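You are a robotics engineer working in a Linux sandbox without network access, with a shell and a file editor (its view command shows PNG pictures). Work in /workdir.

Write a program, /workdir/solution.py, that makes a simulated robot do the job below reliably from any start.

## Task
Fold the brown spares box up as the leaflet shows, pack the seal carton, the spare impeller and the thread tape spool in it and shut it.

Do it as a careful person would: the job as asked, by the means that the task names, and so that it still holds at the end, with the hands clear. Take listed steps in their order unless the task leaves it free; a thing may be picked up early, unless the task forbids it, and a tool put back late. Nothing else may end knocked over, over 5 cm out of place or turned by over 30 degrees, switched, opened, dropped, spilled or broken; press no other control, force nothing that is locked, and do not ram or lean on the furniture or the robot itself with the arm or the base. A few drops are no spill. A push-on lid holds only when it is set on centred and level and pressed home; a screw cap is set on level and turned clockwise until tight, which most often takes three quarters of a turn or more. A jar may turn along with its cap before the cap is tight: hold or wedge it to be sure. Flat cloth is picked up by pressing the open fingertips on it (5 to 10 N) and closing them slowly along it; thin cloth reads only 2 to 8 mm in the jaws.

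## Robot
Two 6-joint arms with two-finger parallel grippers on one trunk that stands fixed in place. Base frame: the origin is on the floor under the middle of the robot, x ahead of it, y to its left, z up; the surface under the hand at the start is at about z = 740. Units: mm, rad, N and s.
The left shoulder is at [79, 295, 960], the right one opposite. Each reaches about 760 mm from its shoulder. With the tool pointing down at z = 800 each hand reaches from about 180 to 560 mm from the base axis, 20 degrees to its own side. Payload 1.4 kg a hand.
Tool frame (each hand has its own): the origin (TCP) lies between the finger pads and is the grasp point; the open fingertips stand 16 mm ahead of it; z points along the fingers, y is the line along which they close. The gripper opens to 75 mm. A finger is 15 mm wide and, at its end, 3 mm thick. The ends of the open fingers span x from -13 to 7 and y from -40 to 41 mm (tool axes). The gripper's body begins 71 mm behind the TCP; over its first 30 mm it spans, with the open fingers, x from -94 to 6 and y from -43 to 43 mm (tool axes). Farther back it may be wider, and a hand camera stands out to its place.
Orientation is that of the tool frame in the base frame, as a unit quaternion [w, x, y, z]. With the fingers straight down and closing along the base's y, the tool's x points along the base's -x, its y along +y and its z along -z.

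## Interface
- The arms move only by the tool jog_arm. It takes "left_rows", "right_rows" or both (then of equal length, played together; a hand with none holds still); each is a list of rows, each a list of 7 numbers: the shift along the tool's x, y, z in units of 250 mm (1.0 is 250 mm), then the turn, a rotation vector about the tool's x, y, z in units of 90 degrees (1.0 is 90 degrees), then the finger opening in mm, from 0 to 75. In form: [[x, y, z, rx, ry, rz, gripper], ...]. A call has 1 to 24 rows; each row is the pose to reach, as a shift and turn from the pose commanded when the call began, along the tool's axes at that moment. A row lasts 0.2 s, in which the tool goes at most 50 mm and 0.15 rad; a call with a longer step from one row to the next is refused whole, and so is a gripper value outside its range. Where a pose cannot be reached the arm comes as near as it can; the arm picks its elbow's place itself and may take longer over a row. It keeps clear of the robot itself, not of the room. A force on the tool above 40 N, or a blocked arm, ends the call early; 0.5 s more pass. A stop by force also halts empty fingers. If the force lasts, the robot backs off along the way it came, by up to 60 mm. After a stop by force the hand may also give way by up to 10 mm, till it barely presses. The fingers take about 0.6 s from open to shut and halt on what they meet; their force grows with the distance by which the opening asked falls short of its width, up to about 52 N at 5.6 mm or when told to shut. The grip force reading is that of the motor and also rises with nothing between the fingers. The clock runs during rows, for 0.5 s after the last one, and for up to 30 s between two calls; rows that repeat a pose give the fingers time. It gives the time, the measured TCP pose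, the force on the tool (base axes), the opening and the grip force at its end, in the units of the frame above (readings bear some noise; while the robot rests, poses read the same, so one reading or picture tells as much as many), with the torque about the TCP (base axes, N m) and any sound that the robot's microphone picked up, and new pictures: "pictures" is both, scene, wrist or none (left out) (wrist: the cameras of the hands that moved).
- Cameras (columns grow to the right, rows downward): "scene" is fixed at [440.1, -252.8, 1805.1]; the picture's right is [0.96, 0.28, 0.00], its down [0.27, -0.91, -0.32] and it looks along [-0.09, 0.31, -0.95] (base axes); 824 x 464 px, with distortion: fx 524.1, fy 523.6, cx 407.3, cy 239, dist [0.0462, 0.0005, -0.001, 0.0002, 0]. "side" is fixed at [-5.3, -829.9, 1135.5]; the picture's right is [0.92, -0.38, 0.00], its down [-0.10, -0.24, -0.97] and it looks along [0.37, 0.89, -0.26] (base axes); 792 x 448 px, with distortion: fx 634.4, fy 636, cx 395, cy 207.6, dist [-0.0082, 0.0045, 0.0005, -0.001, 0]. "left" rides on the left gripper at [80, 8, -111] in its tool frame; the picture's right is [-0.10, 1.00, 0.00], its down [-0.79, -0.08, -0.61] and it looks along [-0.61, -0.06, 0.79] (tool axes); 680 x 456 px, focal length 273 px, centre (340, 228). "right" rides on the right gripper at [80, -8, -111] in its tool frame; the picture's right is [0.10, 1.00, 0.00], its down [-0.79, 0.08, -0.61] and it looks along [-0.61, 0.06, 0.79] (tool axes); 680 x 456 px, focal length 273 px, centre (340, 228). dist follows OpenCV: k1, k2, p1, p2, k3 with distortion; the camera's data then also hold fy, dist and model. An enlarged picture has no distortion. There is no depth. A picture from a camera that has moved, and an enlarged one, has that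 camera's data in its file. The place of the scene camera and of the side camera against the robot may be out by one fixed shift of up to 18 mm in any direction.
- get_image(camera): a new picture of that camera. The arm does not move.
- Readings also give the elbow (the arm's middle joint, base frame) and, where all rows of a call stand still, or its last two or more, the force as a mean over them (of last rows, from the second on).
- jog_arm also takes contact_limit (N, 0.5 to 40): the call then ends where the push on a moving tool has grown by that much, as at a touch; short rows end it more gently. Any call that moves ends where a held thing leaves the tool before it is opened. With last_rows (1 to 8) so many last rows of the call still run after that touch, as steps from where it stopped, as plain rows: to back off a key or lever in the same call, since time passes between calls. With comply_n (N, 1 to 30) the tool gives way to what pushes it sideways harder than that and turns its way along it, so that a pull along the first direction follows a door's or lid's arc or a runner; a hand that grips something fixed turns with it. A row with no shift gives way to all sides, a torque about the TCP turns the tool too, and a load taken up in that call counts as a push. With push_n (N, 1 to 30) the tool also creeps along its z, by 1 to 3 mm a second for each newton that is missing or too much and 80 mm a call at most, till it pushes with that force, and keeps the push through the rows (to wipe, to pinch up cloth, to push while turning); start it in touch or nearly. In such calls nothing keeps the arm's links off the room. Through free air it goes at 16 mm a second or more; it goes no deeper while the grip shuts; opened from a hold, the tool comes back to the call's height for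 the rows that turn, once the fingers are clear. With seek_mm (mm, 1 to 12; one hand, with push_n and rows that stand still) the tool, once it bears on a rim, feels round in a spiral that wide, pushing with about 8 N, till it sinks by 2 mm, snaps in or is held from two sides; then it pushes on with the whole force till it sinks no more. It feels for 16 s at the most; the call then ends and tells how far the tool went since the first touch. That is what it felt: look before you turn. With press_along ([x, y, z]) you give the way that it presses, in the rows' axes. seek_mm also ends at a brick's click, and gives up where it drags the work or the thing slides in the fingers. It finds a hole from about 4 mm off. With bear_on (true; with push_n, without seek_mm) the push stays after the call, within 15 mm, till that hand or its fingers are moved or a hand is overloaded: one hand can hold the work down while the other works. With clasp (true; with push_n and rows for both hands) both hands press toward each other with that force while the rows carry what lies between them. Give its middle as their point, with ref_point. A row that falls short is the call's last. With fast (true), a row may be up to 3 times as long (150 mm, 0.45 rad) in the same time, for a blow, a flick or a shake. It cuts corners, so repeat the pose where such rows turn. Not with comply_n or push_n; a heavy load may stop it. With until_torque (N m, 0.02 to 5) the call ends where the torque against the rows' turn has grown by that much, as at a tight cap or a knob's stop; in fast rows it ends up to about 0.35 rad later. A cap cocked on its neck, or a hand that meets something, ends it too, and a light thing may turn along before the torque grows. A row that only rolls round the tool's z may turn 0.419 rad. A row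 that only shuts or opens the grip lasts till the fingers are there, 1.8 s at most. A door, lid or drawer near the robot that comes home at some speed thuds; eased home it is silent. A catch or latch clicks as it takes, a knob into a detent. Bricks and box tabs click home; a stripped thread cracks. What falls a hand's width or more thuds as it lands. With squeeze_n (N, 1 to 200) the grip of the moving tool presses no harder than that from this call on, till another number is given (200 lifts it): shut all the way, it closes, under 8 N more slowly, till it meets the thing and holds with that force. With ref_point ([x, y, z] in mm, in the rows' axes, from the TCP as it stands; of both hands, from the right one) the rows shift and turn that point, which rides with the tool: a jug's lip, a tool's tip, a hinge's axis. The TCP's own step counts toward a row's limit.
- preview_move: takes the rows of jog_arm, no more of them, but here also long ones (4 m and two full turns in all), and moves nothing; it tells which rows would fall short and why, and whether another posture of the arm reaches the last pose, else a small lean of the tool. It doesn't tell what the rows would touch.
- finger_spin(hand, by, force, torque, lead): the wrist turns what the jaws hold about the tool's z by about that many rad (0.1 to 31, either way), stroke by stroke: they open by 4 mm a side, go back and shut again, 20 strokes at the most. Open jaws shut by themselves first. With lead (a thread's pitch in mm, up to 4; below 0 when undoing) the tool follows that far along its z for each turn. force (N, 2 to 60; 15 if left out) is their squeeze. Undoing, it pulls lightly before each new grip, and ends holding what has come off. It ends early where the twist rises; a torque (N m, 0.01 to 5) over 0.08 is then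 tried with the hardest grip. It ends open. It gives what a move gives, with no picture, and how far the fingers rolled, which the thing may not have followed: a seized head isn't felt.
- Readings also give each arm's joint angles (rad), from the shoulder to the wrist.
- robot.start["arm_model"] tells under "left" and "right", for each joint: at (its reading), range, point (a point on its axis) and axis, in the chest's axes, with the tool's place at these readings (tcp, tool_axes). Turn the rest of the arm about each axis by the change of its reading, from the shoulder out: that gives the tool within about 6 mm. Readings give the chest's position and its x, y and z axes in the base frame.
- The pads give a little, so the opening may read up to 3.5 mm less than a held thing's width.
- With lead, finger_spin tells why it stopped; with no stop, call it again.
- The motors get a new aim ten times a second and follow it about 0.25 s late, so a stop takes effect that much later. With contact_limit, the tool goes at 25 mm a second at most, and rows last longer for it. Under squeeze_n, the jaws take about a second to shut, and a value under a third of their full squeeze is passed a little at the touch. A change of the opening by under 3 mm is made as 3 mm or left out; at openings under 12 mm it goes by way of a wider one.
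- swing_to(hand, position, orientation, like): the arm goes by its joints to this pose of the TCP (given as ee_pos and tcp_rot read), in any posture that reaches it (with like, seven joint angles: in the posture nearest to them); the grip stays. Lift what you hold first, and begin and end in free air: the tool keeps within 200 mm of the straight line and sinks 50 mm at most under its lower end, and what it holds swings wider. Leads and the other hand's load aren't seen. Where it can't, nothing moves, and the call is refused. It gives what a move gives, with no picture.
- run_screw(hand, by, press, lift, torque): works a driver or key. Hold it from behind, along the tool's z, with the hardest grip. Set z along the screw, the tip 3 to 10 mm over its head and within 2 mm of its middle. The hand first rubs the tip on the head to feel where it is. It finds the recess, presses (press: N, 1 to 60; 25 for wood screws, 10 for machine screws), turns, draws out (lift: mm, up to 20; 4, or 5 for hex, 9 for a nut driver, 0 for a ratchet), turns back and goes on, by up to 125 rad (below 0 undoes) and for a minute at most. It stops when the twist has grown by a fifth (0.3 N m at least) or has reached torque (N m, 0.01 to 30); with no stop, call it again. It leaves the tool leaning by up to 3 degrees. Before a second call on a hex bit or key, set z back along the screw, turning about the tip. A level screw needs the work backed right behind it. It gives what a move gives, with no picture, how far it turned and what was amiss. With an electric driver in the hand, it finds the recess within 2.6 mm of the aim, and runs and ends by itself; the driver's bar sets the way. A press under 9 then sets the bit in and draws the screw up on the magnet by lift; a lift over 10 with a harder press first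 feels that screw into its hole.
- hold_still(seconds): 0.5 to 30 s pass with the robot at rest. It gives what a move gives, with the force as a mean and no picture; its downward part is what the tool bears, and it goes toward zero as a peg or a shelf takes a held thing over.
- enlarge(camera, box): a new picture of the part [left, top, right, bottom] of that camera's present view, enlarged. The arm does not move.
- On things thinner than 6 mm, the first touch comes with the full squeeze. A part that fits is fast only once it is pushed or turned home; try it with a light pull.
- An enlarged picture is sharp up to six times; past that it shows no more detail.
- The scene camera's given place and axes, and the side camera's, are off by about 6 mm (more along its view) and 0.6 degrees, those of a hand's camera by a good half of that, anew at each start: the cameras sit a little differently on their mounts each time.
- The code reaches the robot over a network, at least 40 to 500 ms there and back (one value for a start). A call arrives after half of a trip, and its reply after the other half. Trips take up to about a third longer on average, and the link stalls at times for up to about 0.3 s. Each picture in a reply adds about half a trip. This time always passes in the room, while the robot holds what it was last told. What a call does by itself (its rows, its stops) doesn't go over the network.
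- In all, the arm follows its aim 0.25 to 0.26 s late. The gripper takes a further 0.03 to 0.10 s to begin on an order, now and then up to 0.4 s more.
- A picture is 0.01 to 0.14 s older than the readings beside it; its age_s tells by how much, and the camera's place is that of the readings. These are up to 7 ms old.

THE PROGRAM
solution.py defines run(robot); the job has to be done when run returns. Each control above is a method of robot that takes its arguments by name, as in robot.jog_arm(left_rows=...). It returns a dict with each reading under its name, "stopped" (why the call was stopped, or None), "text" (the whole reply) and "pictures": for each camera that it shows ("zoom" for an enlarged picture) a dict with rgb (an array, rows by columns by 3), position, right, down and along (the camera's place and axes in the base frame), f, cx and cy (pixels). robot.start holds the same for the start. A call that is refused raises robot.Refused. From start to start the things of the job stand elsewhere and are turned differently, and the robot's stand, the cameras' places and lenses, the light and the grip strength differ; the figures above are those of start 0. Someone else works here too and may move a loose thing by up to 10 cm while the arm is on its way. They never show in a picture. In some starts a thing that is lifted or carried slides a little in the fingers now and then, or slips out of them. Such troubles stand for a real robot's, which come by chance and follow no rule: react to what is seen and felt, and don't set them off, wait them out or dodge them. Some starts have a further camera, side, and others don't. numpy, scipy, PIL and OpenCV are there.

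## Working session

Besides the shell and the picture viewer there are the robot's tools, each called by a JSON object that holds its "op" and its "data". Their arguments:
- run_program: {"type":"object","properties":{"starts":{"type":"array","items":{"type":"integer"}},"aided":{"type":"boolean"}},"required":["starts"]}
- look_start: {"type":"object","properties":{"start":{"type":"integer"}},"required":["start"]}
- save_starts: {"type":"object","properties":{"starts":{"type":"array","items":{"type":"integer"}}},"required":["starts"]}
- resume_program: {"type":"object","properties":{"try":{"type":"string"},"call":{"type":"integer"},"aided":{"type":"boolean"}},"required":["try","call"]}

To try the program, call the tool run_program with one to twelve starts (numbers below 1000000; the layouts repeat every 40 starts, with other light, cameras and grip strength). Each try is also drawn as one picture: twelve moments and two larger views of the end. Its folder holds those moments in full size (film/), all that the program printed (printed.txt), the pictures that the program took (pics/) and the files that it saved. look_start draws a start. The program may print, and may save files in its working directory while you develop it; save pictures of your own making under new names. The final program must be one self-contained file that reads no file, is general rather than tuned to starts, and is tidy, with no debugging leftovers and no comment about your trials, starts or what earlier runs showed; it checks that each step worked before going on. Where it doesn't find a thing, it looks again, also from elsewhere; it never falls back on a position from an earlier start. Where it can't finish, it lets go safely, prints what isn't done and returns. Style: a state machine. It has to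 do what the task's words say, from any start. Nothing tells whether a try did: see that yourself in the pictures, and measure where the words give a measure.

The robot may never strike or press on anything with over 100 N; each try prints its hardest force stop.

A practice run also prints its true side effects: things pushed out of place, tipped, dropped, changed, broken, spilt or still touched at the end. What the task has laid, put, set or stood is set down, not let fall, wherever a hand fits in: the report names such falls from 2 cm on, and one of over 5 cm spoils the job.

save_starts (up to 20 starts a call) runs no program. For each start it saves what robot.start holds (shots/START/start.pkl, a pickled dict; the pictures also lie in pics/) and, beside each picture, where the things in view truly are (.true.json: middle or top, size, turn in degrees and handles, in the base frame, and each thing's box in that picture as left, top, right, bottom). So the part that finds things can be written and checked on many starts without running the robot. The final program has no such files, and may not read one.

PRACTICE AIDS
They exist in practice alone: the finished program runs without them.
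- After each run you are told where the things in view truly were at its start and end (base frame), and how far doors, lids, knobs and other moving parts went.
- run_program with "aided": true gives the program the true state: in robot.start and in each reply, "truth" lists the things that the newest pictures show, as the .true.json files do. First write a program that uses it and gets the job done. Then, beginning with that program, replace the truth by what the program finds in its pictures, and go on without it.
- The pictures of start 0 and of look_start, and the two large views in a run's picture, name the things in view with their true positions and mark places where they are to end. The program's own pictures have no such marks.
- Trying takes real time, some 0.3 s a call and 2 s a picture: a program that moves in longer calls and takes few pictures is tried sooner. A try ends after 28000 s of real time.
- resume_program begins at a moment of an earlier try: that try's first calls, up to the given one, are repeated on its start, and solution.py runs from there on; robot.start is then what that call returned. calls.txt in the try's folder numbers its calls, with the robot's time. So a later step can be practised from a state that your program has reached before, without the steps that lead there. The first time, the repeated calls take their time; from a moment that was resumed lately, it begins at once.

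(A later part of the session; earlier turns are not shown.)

{"op": "run_program", "data": {"starts": [2,3,4,5,6,7], "aided": true}}

```text
start 2: the program ran to its end; ended at 1644 s after 793 calls; force stops 0; side effects: none; picture: runs/087_start2/film.png
truly, at the start (base frame, mm): brown spares box middle [474.0, 76.0, 741.0], turned 25.0 degrees; seal carton middle [387.0, -149.0, 752.0], turned 52.0 degrees; brown spares box inside top [473.0, 78.0, 743.0], turned 25.0 degrees; spare impeller middle [560.0, -182.0, 751.0], turned 113.0 degrees; thread tape spool middle [431.0, -344.0, 749.0], turned 14.0 degrees; brown spares box left back ear middle [332.0, 113.0, 742.0], turned to 0.0 degrees (shut 90.0, open 0.0); brown spares box left side middle [370.0, 29.0, 741.0], turned to 0.0 degrees (shut 90.0, open 0.0); brown spares box left lid wing middle [303.0, 203.0, 742.0], turned to 0.0 degrees (shut 90.0, open 0.0); brown spares box left front ear middle [409.0, -55.0, 741.0], turned to 0.0 degrees (shut 90.0, open 0.0); brown spares box back wall middle [435.0, 162.0, 742.0], turned to 0.0 degrees (shut 90.0, open 0.0); brown spares box lid middle [398.0, 243.0, 742.0], turned to -0.0 degrees (shut 90.0, open 0.0); brown spares box front wall middle [513.0, -9.0, 741.0], turned to -0.0 degrees (shut 90.0, open 0.0); brown spares box wall top middle [526.0, -37.0, 741.0], turned to 0.0 degrees (shut 90.0, open 0.0); brown spares box lid flap middle [363.0, 320.0, 741.0], turned to 0.0 degrees (shut 90.0, open 0.0); brown spares box inner wall middle [539.0, -65.0, 741.0], turned to 0.0 degrees (shut 90.0, open 0.0); brown spares box right back ear middle [539.0, 208.0, 741.0], turned to 0.0 degrees (shut 90.0, open 0.0)
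truly, at the end (base frame, mm): brown spares box middle [383.0, 83.0, 742.0], turned 30.0 degrees; seal carton middle [387.0, -149.0, 752.0], turned 52.0 degrees; brown spares box inside top [382.0, 84.0, 743.0], turned 30.0 degrees; spare impeller middle [560.0, -182.0, 751.0], turned 113.0 degrees; thread tape spool middle [431.0, -344.0, 749.0], turned 14.0 degrees; brown spares box lid flap middle [247.0, 313.0, 742.0], turned to 0.0 degrees (shut 90.0, open 0.0); brown spares box right lid wing middle [377.0, 295.0, 742.0], turned to 0.2 degrees (shut 90.0, open 0.0); brown spares box lid middle [290.0, 241.0, 741.0], turned to 0.0 degrees (shut 90.0, open 0.0); brown spares box left lid wing middle [200.0, 191.0, 742.0], turned to 0.2 degrees (shut 90.0, open 0.0); brown spares box right back ear middle [400.0, 168.0, 770.0], turned to 86.8 degrees (shut 90.0, open 0.0); brown spares box back wall middle [335.0, 164.0, 742.0], turned to -0.0 degrees (shut 90.0, open 0.0); brown spares box left back ear middle [299.0, 109.0, 771.0], turned to 87.3 degrees (shut 90.0, open 0.0); brown spares box right side middle [458.0, 127.0, 769.0], turned to 88.3 degrees (shut 90.0, open 0.0)
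truly, parts that move: brown spares box left back ear turns from 90 (shut) to 0 (open) degrees: 0 at the start, -17.7 to 148 on the way, 87.3 at the end; brown spares box left side turns from 90 (shut) to 0 (open) degrees: 0 at the start, 0 to 144.1 on the way, 86.4 at the end; brown spares box left lid wing turns from 90 (shut) to 0 (open) degrees: 0 at the start, 0 to 0.2 on the way, 0.2 at the end; brown spares box left front ear turns from 90 (shut) to 0 (open) degrees: 0 at the start, -17.5 to 148.1 on the way, 88.3 at the end; brown spares box back wall turns from 90 (shut) to 0 (open) degrees: 0 at the start, -1.4 to 10 on the way, -0 at the end; brown spares box lid turns from 90 (shut) to 0 (open) degrees: -0 at the start, -0.1 to 3.5 on the way, 0 at the end; brown spares box front wall turns from 90 (shut) to 0 (open) degrees: -0 at the start, -2.2 to 90.5 on the way, 52.1 at the end; brown spares box wall top turns from 90 (shut) to 0 (open) degrees: 0 at the start, -5.6 to 66.6 on the way, 32.3 at the end
Not done: rolling the front wall over the ears; folding the wings and the flap; raising the back wall; packing

start 3: the program ran to its end; ended at 3589 s after 1671 calls; force stops 0; side effects: none; picture: runs/087_start3/film.png
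truly, at the start (base frame, mm): brown spares box middle [381.0, 243.0, 741.0], turned 158.0 degrees; seal carton middle [512.0, 16.0, 752.0], turned 56.0 degrees; brown spares box inside top [380.0, 241.0, 743.0], turned 158.0 degrees; spare impeller middle [319.0, -114.0, 751.0], turned -46.0 degrees; thread tape spool middle [477.0, -163.0, 749.0], turned -96.0 degrees; brown spares box lid flap middle [278.0, -5.0, 741.0], turned to -0.0 degrees (shut 90.0, open 0.0); brown spares box left lid wing middle [404.0, 31.0, 741.0], turned to 0.0 degrees (shut 90.0, open 0.0); brown spares box lid middle [311.0, 73.0, 741.0], turned to -0.0 degrees (shut 90.0, open 0.0); brown spares box back wall middle [345.0, 155.0, 741.0], turned to -0.0 degrees (shut 90.0, open 0.0); brown spares box right back ear middle [240.0, 201.0, 741.0], turned to 0.0 degrees (shut 90.0, open 0.0); brown spares box right lid wing middle [215.0, 110.0, 741.0], turned to 0.0 degrees (shut 90.0, open 0.0); brown spares box right side middle [275.0, 286.0, 741.0], turned to -0.0 degrees (shut 90.0, open 0.0); brown spares box left back ear middle [451.0, 113.0, 741.0], turned to 0.0 degrees (shut 90.0, open 0.0); brown spares box left side middle [486.0, 199.0, 741.0], turned to -0.0 degrees (shut 90.0, open 0.0); brown spares box front wall middle [417.0, 330.0, 741.0], turned to -0.0 degrees (shut 90.0, open 0.0); brown spares box right front ear middle [311.0, 372.0, 741.0], turned to -0.0 degrees (shut 90.0, open 0.0)
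truly, at the end (base frame, mm): brown spares box middle [382.0, 47.0, 741.0], turned -19.0 degrees; seal carton middle [334.0, 62.0, 755.0], turned -109.0 degrees; brown spares box inside top [383.0, 48.0, 743.0], turned -19.0 degrees; spare impeller middle [389.0, 77.0, 754.0], turned 6.0 degrees; thread tape spool middle [425.0, 31.0, 752.0], turned -39.0 degrees; brown spares box left lid wing middle [337.0, 176.0, 849.0], turned to 78.9 degrees (shut 90.0, open 0.0); brown spares box lid flap middle [423.0, 164.0, 907.0], turned to 86.0 degrees (shut 90.0, open 0.0); brown spares box lid middle [424.0, 164.0, 840.0], turned to 23.1 degrees (shut 90.0, open 0.0); brown spares box left back ear middle [350.0, 126.0, 768.0], turned to 88.2 degrees (shut 90.0, open 0.0); brown spares box back wall middle [410.0, 127.0, 762.0], turned to 47.3 degrees (shut 90.0, open 0.0); brown spares box right lid wing middle [495.0, 120.0, 850.0], turned to 89.9 degrees (shut 90.0, open 0.0); brown spares box left side middle [301.0, 75.0, 769.0], turned to 91.3 degrees (shut 90.0, open 0.0)
truly, parts that move: brown spares box lid flap turns from 90 (shut) to 0 (open) degrees: -0 at the start, -0 to 149.1 on the way, 86 at the end; brown spares box left lid wing turns from 90 (shut) to 0 (open) degrees: 0 at the start, 0 to 147.4 on the way, 78.9 at the end; brown spares box lid turns from 90 (shut) to 0 (open) degrees: -0 at the start, -0.8 to 44.3 on the way, 23.1 at the end; brown spares box back wall turns from 90 (shut) to 0 (open) degrees: -0 at the start, -0.7 to 90.5 on the way, 47.3 at the end; brown spares box right back ear turns from 90 (shut) to 0 (open) degrees: 0 at the start, -23.7 to 147.6 on the way, 88.1 at the end; brown spares box right lid wing turns from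 90 (shut) to 0 (open) degrees: 0 at the start, 0 to 151.2 on the way, 89.9 at the end; brown spares box right side turns from 90 (shut) to 0 (open) degrees: -0 at the start, -0 to 146.4 on the way, 89 at the end; brown spares box left back ear turns from 90 (shut) to 0 (open) degrees: 0 at the start, -30.2 to 147.7 on the way, 88.2 at the end
le rolling the front wall over the ears: a move was stopped: stopped in row 3 (right hand): the arm was blo
While rolling the front wall over the ears: a move was stopped: stopped in row 4 (right hand): the arm was blo
While packing the parts: the spare impeller has been moved.
While shutting the lid: the flap does not go in.
While shutting the lid: the flap does not go in.
While shutting the lid: the flap does not go in.
While shutting the lid: row 1 steps farther than a row can; nothing moved.
While shutting the lid: row 1 steps farther than a row can; nothing moved.
While shutting the lid: the flap does not go in.
While shutting the lid: the flap does not go in.
Not done: shutting the lid

start 4: the program ran to its end; ended at 2340 s after 956 calls; force stops 0; side effects: sp seal was dropped, not set down; picture: runs/087_start4/film.png
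truly, at the start (base frame, mm): brown spares box middle [525.0, 82.0, 741.0], turned 18.0 degrees; seal carton middle [351.0, -108.0, 752.0], turned 77.0 degrees; brown spares box inside top [525.0, 83.0, 743.0], turned 18.0 degrees; spare impeller middle [495.0, -154.0, 751.0], turned -84.0 degrees; thread tape spool middle [377.0, -282.0, 749.0], turned -39.0 degrees; brown spares box left back ear middle [388.0, 135.0, 741.0], turned to 0.0 degrees (shut 90.0, open 0.0); brown spares box left side middle [417.0, 46.0, 741.0], turned to -0.0 degrees (shut 90.0, open 0.0); brown spares box left lid wing middle [371.0, 227.0, 741.0], turned to 0.0 degrees (shut 90.0, open 0.0); brown spares box left front ear middle [445.0, -42.0, 741.0], turned to -0.0 degrees (shut 90.0, open 0.0); brown spares box back wall middle [496.0, 171.0, 741.0], turned to -0.0 degrees (shut 90.0, open 0.0); brown spares box lid middle [469.0, 256.0, 741.0], turned to -0.0 degrees (shut 90.0, open 0.0); brown spares box front wall middle [554.0, -8.0, 741.0], turned to -0.0 degrees (shut 90.0, open 0.0); brown spares box inner wall middle [573.0, -67.0, 741.0], turned to -0.0 degrees (shut 90.0, open 0.0); brown spares box wall top middle [564.0, -38.0, 741.0], turned to -0.0 degrees (shut 90.0, open 0.0); brown spares box lid flap middle [443.0, 336.0, 741.0], turned to -0.0 degrees (shut 90.0, open 0.0); brown spares box right back ear middle [605.0, 205.0, 741.0], turned to 0.0 degrees (shut 90.0, open 0.0)
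truly, at the end (base frame, mm): brown spares box middle [391.0, 152.0, 741.0], turned 16.0 degrees; seal carton middle [408.0, 16.0, 752.0], turned 94.0 degrees; brown spares box inside top [390.0, 154.0, 743.0], turned 16.0 degrees; spare impeller middle [388.0, 170.0, 754.0], turned 41.0 degrees; thread tape spool middle [377.0, -282.0, 749.0], turned -39.0 degrees; brown spares box lid flap middle [339.0, 333.0, 882.0], turned to 72.1 degrees (shut 90.0, open 0.0); brown spares box left lid wing middle [272.0, 265.0, 837.0], turned to 88.9 degrees (shut 90.0, open 0.0); brown spares box lid middle [349.0, 299.0, 820.0], turned to 0.3 degrees (shut 90.0, open 0.0); brown spares box right lid wing middle [431.0, 311.0, 837.0], turned to 87.3 degrees (shut 90.0, open 0.0); brown spares box back wall middle [367.0, 236.0, 760.0], turned to 42.1 degrees (shut 90.0, open 0.0); brown spares box left back ear middle [318.0, 198.0, 769.0], turned to 88.2 degrees (shut 90.0, open 0.0); brown spares box right back ear middle [428.0, 230.0, 769.0], turned to 88.0 degrees (shut 90.0, open 0.0); brown spares box left side middle [307.0, 128.0, 769.0], turned to 89.9 degrees (shut 90.0, open 0.0); brown spares box right side middle [474.0, 176.0, 769.0], turned to 89.7 degrees (shut 90.0, open 0.0); brown spares box wall top middle [408.0, 91.0, 797.0], turned to 84.7 degrees (shut 90.0, open 0.0)
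truly, parts that move: brown spares box left back ear turns from 90 (shut) to 0 (open) degrees: 0 at the start, -21.9 to 147.9 on the way, 88.2 at the end; brown spares box left side turns from 90 (shut) to 0 (open) degrees: -0 at the start, -0 to 145.8 on the way, 89.9 at the end; brown spares box left lid wing turns from 90 (shut) to 0 (open) degrees: 0 at the start, 0 to 149.7 on the way, 88.9 at the end; brown spares box left front ear turns from 90 (shut) to 0 (open) degrees: -0 at the start, -21.6 to 148.5 on the way, 89.6 at the end; brown spares box back wall turns from 90 (shut) to 0 (open) degrees: -0 at the start, -0.8 to 43 on the way, 42.1 at the end; brown spares box lid turns from 90 (shut) to 0 (open) degrees: -0 at the start, -0.6 to 10.4 on the way, 0.3 at the end; brown spares box front wall turns from 90 (shut) to 0 (open) degrees: -0 at the start, -3.4 to 90.5 on the way, 89.5 at the end; brown spares box inner wall turns from 90 (shut) to 0 (open) degrees: -0 at the start, -0.5 to 99.2 on the way, 94.5 at the end
While raising the back wall: the box does not look as expected.
While raising the back wall: the box does not look as expected.
While packing the parts: a move was stopped: out of reach.
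While packing the parts: the spare impeller is not between the fingers.
While packing the parts: the spare impeller is not between the fingers.
While packing the parts: the spare impeller is not between the fingers.
While packing the parts: the seal carton has slipped out of the fingers.
While packing the parts: the seal carton has been moved.
Not done: packing the parts; shutting the lid

start 5: the program ran to its end; ended at 2058 s after 908 calls; force stops 0; side effects: none; picture: runs/087_start5/film.png
truly, at the start (base frame, mm): brown spares box middle [397.0, -76.0, 741.0], turned -30.0 degrees; seal carton middle [563.0, -234.0, 752.0], turned -163.0 degrees; brown spares box inside top [398.0, -74.0, 743.0], turned -30.0 degrees; spare impeller middle [564.0, -322.0, 751.0], turned 50.0 degrees; thread tape spool middle [379.0, -316.0, 749.0], turned -14.0 degrees; brown spares box left side middle [298.0, -19.0, 741.0], turned to -0.0 degrees (shut 90.0, open 0.0); brown spares box left back ear middle [345.0, 61.0, 741.0], turned to 0.0 degrees (shut 90.0, open 0.0); brown spares box left front ear middle [252.0, -99.0, 741.0], turned to -0.0 degrees (shut 90.0, open 0.0); brown spares box inner wall middle [320.0, -211.0, 741.0], turned to -0.0 degrees (shut 90.0, open 0.0); brown spares box wall top middle [335.0, -184.0, 741.0], turned to -0.0 degrees (shut 90.0, open 0.0); brown spares box back wall middle [444.0, 6.0, 741.0], turned to -0.0 degrees (shut 90.0, open 0.0); brown spares box front wall middle [350.0, -158.0, 741.0], turned to -0.0 degrees (shut 90.0, open 0.0); brown spares box left lid wing middle [402.0, 137.0, 741.0], turned to 0.0 degrees (shut 90.0, open 0.0); brown spares box lid middle [489.0, 83.0, 741.0],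 turned to -0.0 degrees (shut 90.0, open 0.0); brown spares box right front ear middle [450.0, -213.0, 741.0], turned to -0.0 degrees (shut 90.0, open 0.0); brown spares box right side middle [496.0, -133.0, 741.0], turned to -0.0 degrees (shut 90.0, open 0.0)
truly, at the end (base frame, mm): brown spares box inside top [418.0, 142.0, 743.0], turned 4.0 degrees; brown spares box left back ear middle [356.0, 200.0, 769.0], turned to 89.5 degrees (shut 90.0, open 0.0); brown spares box back wall middle [413.0, 208.0, 769.0], turned to 87.8 degrees (shut 90.0, open 0.0); brown spares box left lid wing middle [335.0, 139.0, 774.0], turned to 88.2 degrees (shut 90.0, open 0.0); brown spares box left side middle [331.0, 134.0, 769.0], turned to 89.7 degrees (shut 90.0, open 0.0); brown spares box lid middle [417.0, 148.0, 794.0], turned to 94.4 degrees (shut 90.0, open 0.0); brown spares box right lid wing middle [499.0, 152.0, 774.0], turned to 89.2 degrees (shut 90.0, open 0.0); brown spares box right side middle [504.0, 147.0, 769.0], turned to 89.7 degrees (shut 90.0, open 0.0); brown spares box wall top middle [423.0, 77.0, 797.0], turned to 80.1 degrees (shut 90.0, open 0.0); brown spares box lid flap middle [422.0, 86.0, 769.0], turned to 85.4 degrees (shut 90.0, open 0.0)
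truly, parts that move: brown spares box left side turns from 90 (shut) to 0 (open) degrees: -0 at the start, -0 to 145.5 on the way, 89.7 at the end; brown spares box left back ear turns from 90 (shut) to 0 (open) degrees: 0 at the start, -21.1 to 147.9 on the way, 89.5 at the end; brown spares box left front ear turns from 90 (shut) to 0 (open) degrees: -0 at the start, -20.9 to 147.8 on the way, 89.6 at the end; brown spares box inner wall turns from 90 (shut) to 0 (open) degrees: -0 at the start, -0.5 to 107.2 on the way, 99 at the end; brown spares box wall top turns from 90 (shut) to 0 (open) degrees: -0 at the start, -0.1 to 98 on the way, 80.1 at the end; brown spares box back wall turns from 90 (shut) to 0 (open) degrees: -0 at the start, -1.2 to 90.4 on the way, 87.8 at the end; brown spares box front wall turns from 90 (shut) to 0 (open) degrees: -0 at the start, -1.2 to 90.4 on the way, 89.6 at the end; brown spares box left lid wing turns from 90 (shut) to 0 (open) degrees: 0 at the start, 0 to 148.3 on the way, 88.2 at the end
The box is folded, packed and shut.

start 6: the program ran to its end; ended at 2879 s after 1194 calls; force stops 0; side effects: none; picture: runs/087_start6/film.png
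truly, at the start (base frame, mm): brown spares box middle [446.0, 248.0, 741.0], turned 149.0 degrees; seal carton middle [429.0, -142.0, 752.0], turned 148.0 degrees; brown spares box inside top [445.0, 246.0, 743.0], turned 149.0 degrees; spare impeller middle [524.0, -93.0, 751.0], turned -35.0 degrees; thread tape spool middle [310.0, -111.0, 749.0], turned -91.0 degrees; brown spares box right side middle [348.0, 307.0, 741.0], turned to -0.0 degrees (shut 90.0, open 0.0); brown spares box right back ear middle [300.0, 228.0, 741.0], turned to 0.0 degrees (shut 90.0, open 0.0); brown spares box back wall middle [397.0, 167.0, 741.0], turned to -0.0 degrees (shut 90.0, open 0.0); brown spares box right front ear middle [397.0, 386.0, 741.0], turned to -0.0 degrees (shut 90.0, open 0.0); brown spares box right lid wing middle [261.0, 142.0, 741.0], turned to 0.0 degrees (shut 90.0, open 0.0); brown spares box lid middle [350.0, 91.0, 741.0], turned to -0.0 degrees (shut 90.0, open 0.0); brown spares box front wall middle [495.0, 328.0, 741.0], turned to -0.0 degrees (shut 90.0, open 0.0); brown spares box wall top middle [511.0, 355.0, 741.0], turned to -0.0 degrees (shut 90.0, open 0.0); brown spares box left side middle [543.0, 189.0, 741.0], turned to -0.0 degrees (shut 90.0, open 0.0); brown spares box left back ear middle [495.0, 110.0, 741.0], turned to 0.0 degrees (shut 90.0, open 0.0); brown spares box inner wall middle [527.0, 381.0, 741.0], turned to -0.0 degrees (shut 90.0, open 0.0)
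truly, at the end (base frame, mm): brown spares box middle [360.0, 197.0, 741.0], turned 26.0 degrees; brown spares box inside top [359.0, 199.0, 743.0], turned 26.0 degrees; brown spares box back wall middle [330.0, 258.0, 769.0], turned to 87.8 degrees (shut 90.0, open 0.0); brown spares box lid middle [357.0, 204.0, 794.0], turned to 94.6 degrees (shut 90.0, open 0.0); brown spares box left lid wing middle [284.0, 167.0, 773.0], turned to 91.9 degrees (shut 90.0, open 0.0); brown spares box right side middle [438.0, 235.0, 769.0], turned to 89.7 degrees (shut 90.0, open 0.0); brown spares box left side middle [282.0, 160.0, 769.0], turned to 90.1 degrees (shut 90.0, open 0.0); brown spares box wall top middle [387.0, 140.0, 797.0], turned to 80.6 degrees (shut 90.0, open 0.0); brown spares box lid flap middle [383.0, 148.0, 768.0], turned to 85.2 degrees (shut 90.0, open 0.0); brown spares box inner wall middle [385.0, 143.0, 770.0], turned to 98.6 degrees (shut 90.0, open 0.0); brown spares box front wall middle [389.0, 137.0, 769.0], turned to 89.6 degrees (shut 90.0, open 0.0); brown spares box left front ear middle [336.0, 115.0, 769.0], turned to 89.6 degrees (shut 90.0, open 0.0)
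truly, parts that move: brown spares box right side turns from 90 (shut) to 0 (open) degrees: -0 at the start, -0 to 146.6 on the way, 89.7 at the end; brown spares box right back ear turns from 90 (shut) to 0 (open) degrees: 0 at the start, -24.3 to 147.3 on the way, 89.5 at the end; brown spares box back wall turns from 90 (shut) to 0 (open) degrees: -0 at the start, -6.2 to 90.4 on the way, 87.8 at the end; brown spares box right front ear turns from 90 (shut) to 0 (open) degrees: -0 at the start, -24.1 to 147.7 on the way, 89.6 at the end; brown spares box right lid wing turns from 90 (shut) to 0 (open) degrees: 0 at the start, 0 to 149.3 on the way, 89 at the end; brown spares box lid turns from 90 (shut) to 0 (open) degrees: -0 at the start, -3.6 to 94.6 on the way, 94.6 at the end; brown spares box front wall turns from 90 (shut) to 0 (open) degrees: -0 at the start, -8 to 90.4 on the way, 89.6 at the end; brown spares box wall top turns from 90 (shut) to 0 (open) degrees: -0 at the start, -0.1 to 97.8 on the way, 80.6 at the end
While standing the sides up: a move was stopped: stopped in row 4 (right hand): the arm was blocked (hand on s
While standing the sides up: a move was stopped: stopped in row 2 (right hand): the arm was blocked (hand on s
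While turning the back ears in: a move was stopped: out of reach.
While turning the back ears in: a move was stopped: out of reach.
While turning the back ears in: a move was stopped: stopped in row 3 (right hand): the arm was blocked (hand o
While turning the back ears in: a move was stopped: stopped in row 3 (right hand): the arm was blocked (hand o
While folding the wings and the flap: a move was stopped: out of reach.
The box is folded, packed and shut.

start 7: the program ran to its end; ended at 2201 s after 994 calls; force stops 0; side effects: none; picture: runs/087_start7/film.png
truly, at the start (base frame, mm): brown spares box middle [479.0, 142.0, 741.0], turned -1.0 degrees; seal carton middle [356.0, -176.0, 752.0], turned -174.0 degrees; brown spares box inside top [479.0, 144.0, 743.0], turned -1.0 degrees; spare impeller middle [417.0, -258.0, 751.0], turned 35.0 degrees; thread tape spool middle [559.0, -146.0, 749.0], turned 149.0 degrees; brown spares box left side middle [365.0, 143.0, 741.0], turned to -0.0 degrees (shut 90.0, open 0.0); brown spares box left front ear middle [364.0, 51.0, 741.0], turned to -0.0 degrees (shut 90.0, open 0.0); brown spares box left back ear middle [366.0, 236.0, 741.0], turned to 0.0 degrees (shut 90.0, open 0.0); brown spares box front wall middle [478.0, 48.0, 741.0], turned to -0.0 degrees (shut 90.0, open 0.0); brown spares box back wall middle [480.0, 236.0, 741.0], turned to -0.0 degrees (shut 90.0, open 0.0); brown spares box left lid wing middle [379.0, 329.0, 741.0], turned to 0.0 degrees (shut 90.0, open 0.0); brown spares box wall top middle [478.0, 17.0, 741.0], turned to -0.0 degrees (shut 90.0, open 0.0); brown spares box inner wall middle [478.0, -13.0, 741.0], turned to -0.0 degrees (shut 90.0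, open 0.0); brown spares box lid middle [481.0, 325.0, 741.0], turned to -0.0 degrees (shut 90.0, open 0.0); brown spares box right side middle [593.0, 141.0, 741.0], turned to -0.0 degrees (shut 90.0, open 0.0); brown spares box right front ear middle [592.0, 49.0, 741.0], turned to -0.0 degrees (shut 90.0, open 0.0)
truly, at the end (base frame, mm): brown spares box inside top [411.0, 129.0, 743.0], turned 6.0 degrees; brown spares box back wall middle [404.0, 195.0, 769.0], turned to 87.9 degrees (shut 90.0, open 0.0); brown spares box lid middle [410.0, 135.0, 793.0], turned to 95.2 degrees (shut 90.0, open 0.0); brown spares box left side middle [325.0, 118.0, 769.0], turned to 91.1 degrees (shut 90.0, open 0.0); brown spares box right lid wing middle [492.0, 142.0, 773.0], turned to 90.3 degrees (shut 90.0, open 0.0); brown spares box right side middle [497.0, 137.0, 769.0], turned to 89.9 degrees (shut 90.0, open 0.0)
truly, parts that move: brown spares box left side turns from 90 (shut) to 0 (open) degrees: -0 at the start, -0 to 144.1 on the way, 91.1 at the end; brown spares box left front ear turns from 90 (shut) to 0 (open) degrees: -0 at the start, -17.4 to 148.2 on the way, 89.6 at the end; brown spares box left back ear turns from 90 (shut) to 0 (open) degrees: 0 at the start, -17.6 to 147.6 on the way, 89.5 at the end; brown spares box front wall turns from 90 (shut) to 0 (open) degrees: -0 at the start, -2.3 to 90.4 on the way, 89.6 at the end; brown spares box back wall turns from 90 (shut) to 0 (open) degrees: -0 at the start, -0.6 to 90.4 on the way, 87.9 at the end; brown spares box left lid wing turns from 90 (shut) to 0 (open) degrees: 0 at the start, 0 to 150.4 on the way, 89.6 at the end; brown spares box wall top turns from 90 (shut) to 0 (open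) degrees: -0 at the start, -1.1 to 97.6 on the way, 80.5 at the end; brown spares box inner wall turns from 90 (shut) to 0 (open) degrees: -0 at the start, -0.1 to 107 on the way, 98.7 at the end
While standing the sides up: the edge of panel L does not come up.
The box is folded, packed and shut.
```

```bash
cd /workdir
grep -h "^pinched" runs/087_start*/log.txt | sed 's/np.float64//g' | awk '{ $1=""; print }' | cut -d'}' -f1 | sed "s/'//g" | cut -c1-95 | awk -F'[][]' '{n=split($2,a,","); if(n<4||a[n]<a[1]-14) print "F",$0; else ok++} END{print ok" ok"}'; echo; grep -A7 "^ rise " runs/087_start2/log.txt | cut -c1-170 | head -8
```

```text
F  L -3.0 2 1 -0.01 0.26 0.3 [65.2, 48.6, 44.3] {L: 4.2
F  L -2.5 3 1 0.07 0.38 0.36 [65.2, 44.3] {L: 6.9
F  L -2.5 3 1 -0.17 0.26 0.36 [65.2, 55.1, 50.8, 50.8] {L: 47.1
F  R -3.0 2 1 -0.23 0.12 0.15 [61.6, 43.9] {
F  R -3.0 2 1 -0.21 -0.08 0.35 [62.6, 59.0, 43.6] {R: 7.3
F  R -2.5 3 1 -0.03 0.43 0.34 [64.8, 58.3, 50.4, 50.4] {R: 50.1
F  I -3.0 2 1 -0.2 -0.2 0.15 [58.7, 53.6, 41.8] {T: -1.2, I: 5.3
F  R -2.5 3 0.89 -0.23 0.35 0.45 [65.3, 45.1] {R: 5.5
F  R -2.5 3 0.78 0.05 0.45 0.36 [65.3, 49.1, 45.9] {R: 8.5
F  L -3.0 2 1 -0.26 0.01 0.14 [57.5, 43.2] {L: 2.3, LW: 1.0
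F  L -2.5 3 0.96 -0.1 0.42 0.49 [64.8, 55.6, 45.6] {L: 7.7
F  L -2.5 3 0.91 -0.23 0.48 0.39 [65.3, 51.3, 50.2, 49.7] {L: 50.2
F  I -2.5 3 1 -0.23 0.42 0.32 [63.2, 59.7, 44.3] {
F  I -2.0 4 1 -0.15 0.39 0.41 [62.4, 55.4, 48.6, 48.3] {T: 10.5, I: 46.4, LB: 87.3
F  RW -2.5 4 1 0.69 0.41 0.45 [56.7, 44.8, 34.8] {RW: 3.2
F  RW -2.0 4 1 0.04 0.48 0.44 [56.4, 52.9, 34.3] {RW: 6.6
F  RW -2.5 4 1 0.11 0.44 0.39 [55.9, 49.1, 42.7, 40.8] {RW: 54.2
F  flap -2.0 4 1 0.01 0.48 0.49 [57.0, 52.9, 38.1, 34.6] {flap: 11.4
F  flap -2.5 3 1 -0.26 0.41 0.43 [56.2, 47.5, 42.1, 41.9] {LB: 86.3, flap: 59.0
F  LW -2.0 4 1 -0.21 0.36 0.44 [57.0, 53.2, 40.2, 36.7] {LW: 12.7
F  LW -1.5 5 1 -0.12 0.42 0.5 [55.6, 48.9, 43.2, 40.8] {LW: 58.5
F  L -2.5 3 1 0.1 0.35 0.39 [65.5, 45.4] {L: 2.4
F  L -2.5 3 1 -0.15 0.12 0.16 [64.7, 47.9, 44.5] {L: 7.5
F  L -2.5 3 1 -0.05 0.19 0.22 [65.0, 53.2, 49.0, 48.7] {L: 51.7
F  flap -2.5 3 1 -0.07 0.37 0.39 [53.2, 37.8] {L: 89.1, flap: 3.1
F  flap -2.5 3 1 -0.29 0.34 0.37 [56.3, 46.8, 35.8] {RB: 87.0, flap: 9.0
F  flap -2.5 3 1 0.03 0.35 0.47 [56.6, 46.2, 42.6, 42.3] {LB: 87.1, flap: 54.8
F  LW -2.5 3 1 -0.27 0.08 0.21 [53.2, 37.5] {LW: 3.0, R: 89.3
F  RW -2.5 3 1 -0.13 0.43 0.46 [56.8, 50.4, 35.6] {RW: 11.2
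F  RW -2.5 3 1 -0.19 0.48 0.45 [56.0, 47.9, 42.0, 40.9] {RW: 62.1
F  R -2.5 3 0.91 -0.27 0.48 0.26 [65.0, 47.0, 43.5] {R: 2.4
F  R -3.0 3 0.98 0.45 -0.46 -0.15 [58.2, 44.2] {R: 5.5
F  L -3.0 2 1 -0.14 0.07 0.16 [64.3, 58.9, 44.8] {R: 87.9, L: 10.9
F  I -3.0 2 1 -0.26 0.14 0.18 [63.0, 57.3, 54.1, 48.6] {R: 87.0, T: 16.2, I: 30.3
F  flap -3.0 2 1 -0.08 0.4 0.44 [56.6, 53.1, 37.8] {RB: 87.1, flap: 8.6
F  RW -2.5 3 1 -0.21 0.47 0.56 [55.0, 39.7, 36.2] {RW: 3.3
F  LW -2.5 4 1 0.3 -0.05 0.1 [53.1, 47.7, 35.5] {LW: 12.4
F  R -3.0 2 1 -0.18 0.57 0.24 [65.7, 46.6] {R: 6.5
F  L -3.0 3 1 0.46 0.02 0.23 [59.2, 43.7] {L: 6.2
F  L -2.5 4 0.96 0.12 -0.26 0.17 [61.3, 54.6, 46.4] {R: 53.8, L: 8.0
F  I -2.0 4 0.93 -0.2 0.55 0.55 [59.4, 58.8, 43.9] {T: 1.4, I: -1.3
F  I -2.5 3 0.94 -0.3 0.42 0.39 [63.0, 59.4, 44.3] {
F  I -2.5 3 0.94 -0.18 0.45 0.44 [63.0, 48.5, 41.8] {T: 2.4, I: -0.2
F  I -2.0 4 0.89 -0.04 0.45 0.48 [63.2, 59.8, 44.7, 41.4] {RB: 86.9
F  I -2.0 5 0.89 0.22 0.11 0.03 [62.4, 55.9, 54.8, 47.9] {T: 12.9, I: 34.5, LB: 86.8
F  flap -2.0 4 1 -0.2 0.52 0.46 [56.3, 50.4, 36.5] {flap: 9.3
F  LW -2.5 3 1 -0.16 0.45 0.32 [52.3, 36.5] {RB: 86.0, LW: 5.8
F  RW -2.0 4 1 -0.17 0.39 0.43 [55.9, 52.7, 37.8] {RW: 7.6, LW: 92.3
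F  L -3.0 3 1 0.24 -0.31 -0.06 [61.0, 43.7] {L: 5.3
F  L -3.5 2 1 0.16 -0.32 0.11 [58.5, 43.7] {L: 7.0
F  L -2.5 4 1 0.33 -0.14 0.26 [58.8, 45.1] {L: 4.7
F  L -3.5 2 1 0.13 -0.46 0.16 [56.2, 44.8] {
F  L -3.0 3 1 0.34 -0.16 0.26 [58.1, 46.2] {L: 8.9
F  flap -2.5 3 1 -0.02 0.35 0.38 [55.9, 37.7] {flap: 5.4
F  RW -3.0 3 1 0.58 0.05 0.43 [53.3, 35.9] {RW: 4.3
F  LW -2.5 4 1 0.34 -0.06 0.39 [53.6, 37.7] {LW: 4.5
23 ok

 rise {'F': 80.9, 'T': 1.2, 'I': 20.6} [386, 81] 31.0 [  3.2 -64.4 102.8] F[-1.8 -3.9  1.1] g2.2/43.7 hold 9.5
 risen 0.79 {'F': 84.1, 'T': 0.2, 'I': 18.5, 'RF': 89.0} [386, 81] 31.0 [  3.1 -61.  103.2] F[ 2.7 -1.8  4.4] g2.2/44.4 hold 10.7
 seen {'F': '45+-0.9', 'I': '20+-1.8'} fit 1.00 {'F': 45.6, 'I': 21.5} [387, 81] 31.0
 deep [ 2.1 -3.6  2.6] {'F': 44.5, 'T': -3.6, 'I': 14.3, 'RF': 88.1} [387, 81] 31.0 tilt 1 742.0 [   2.1 -109.4   45. ] F[ 0.2 -0.   0.4] g2.2/53.2 hold 10.1
 top {'F': 9.2, 'T': 66.6, 'I': 46.8} [386, 79] 31.0 [  -0.4 -120.4   18.8] F[-0.4 -0.   3. ] g2.2/53.0 hold 10.0
 again {'F': 61.6, 'T': 36.8, 'I': 22.0} [386, 79] 31.0 [ -0.3 -89.5  58.5] F[ 2.7 -1.6 -0.1] g2.2/53.3 hold 10.4
 seen {'F': '31+-1.8', 'T': '43+-5.4', 'I': '20+-5.4'} fit 0.98 {'F': 31.1, 'I': 25.7} [386, 80] 31.0
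  settle [0.1 0.8 1.7] -> [0.1 0.8 1.7] 0 calls; trim [0. 0. 0. 0. 0. 0.]
```

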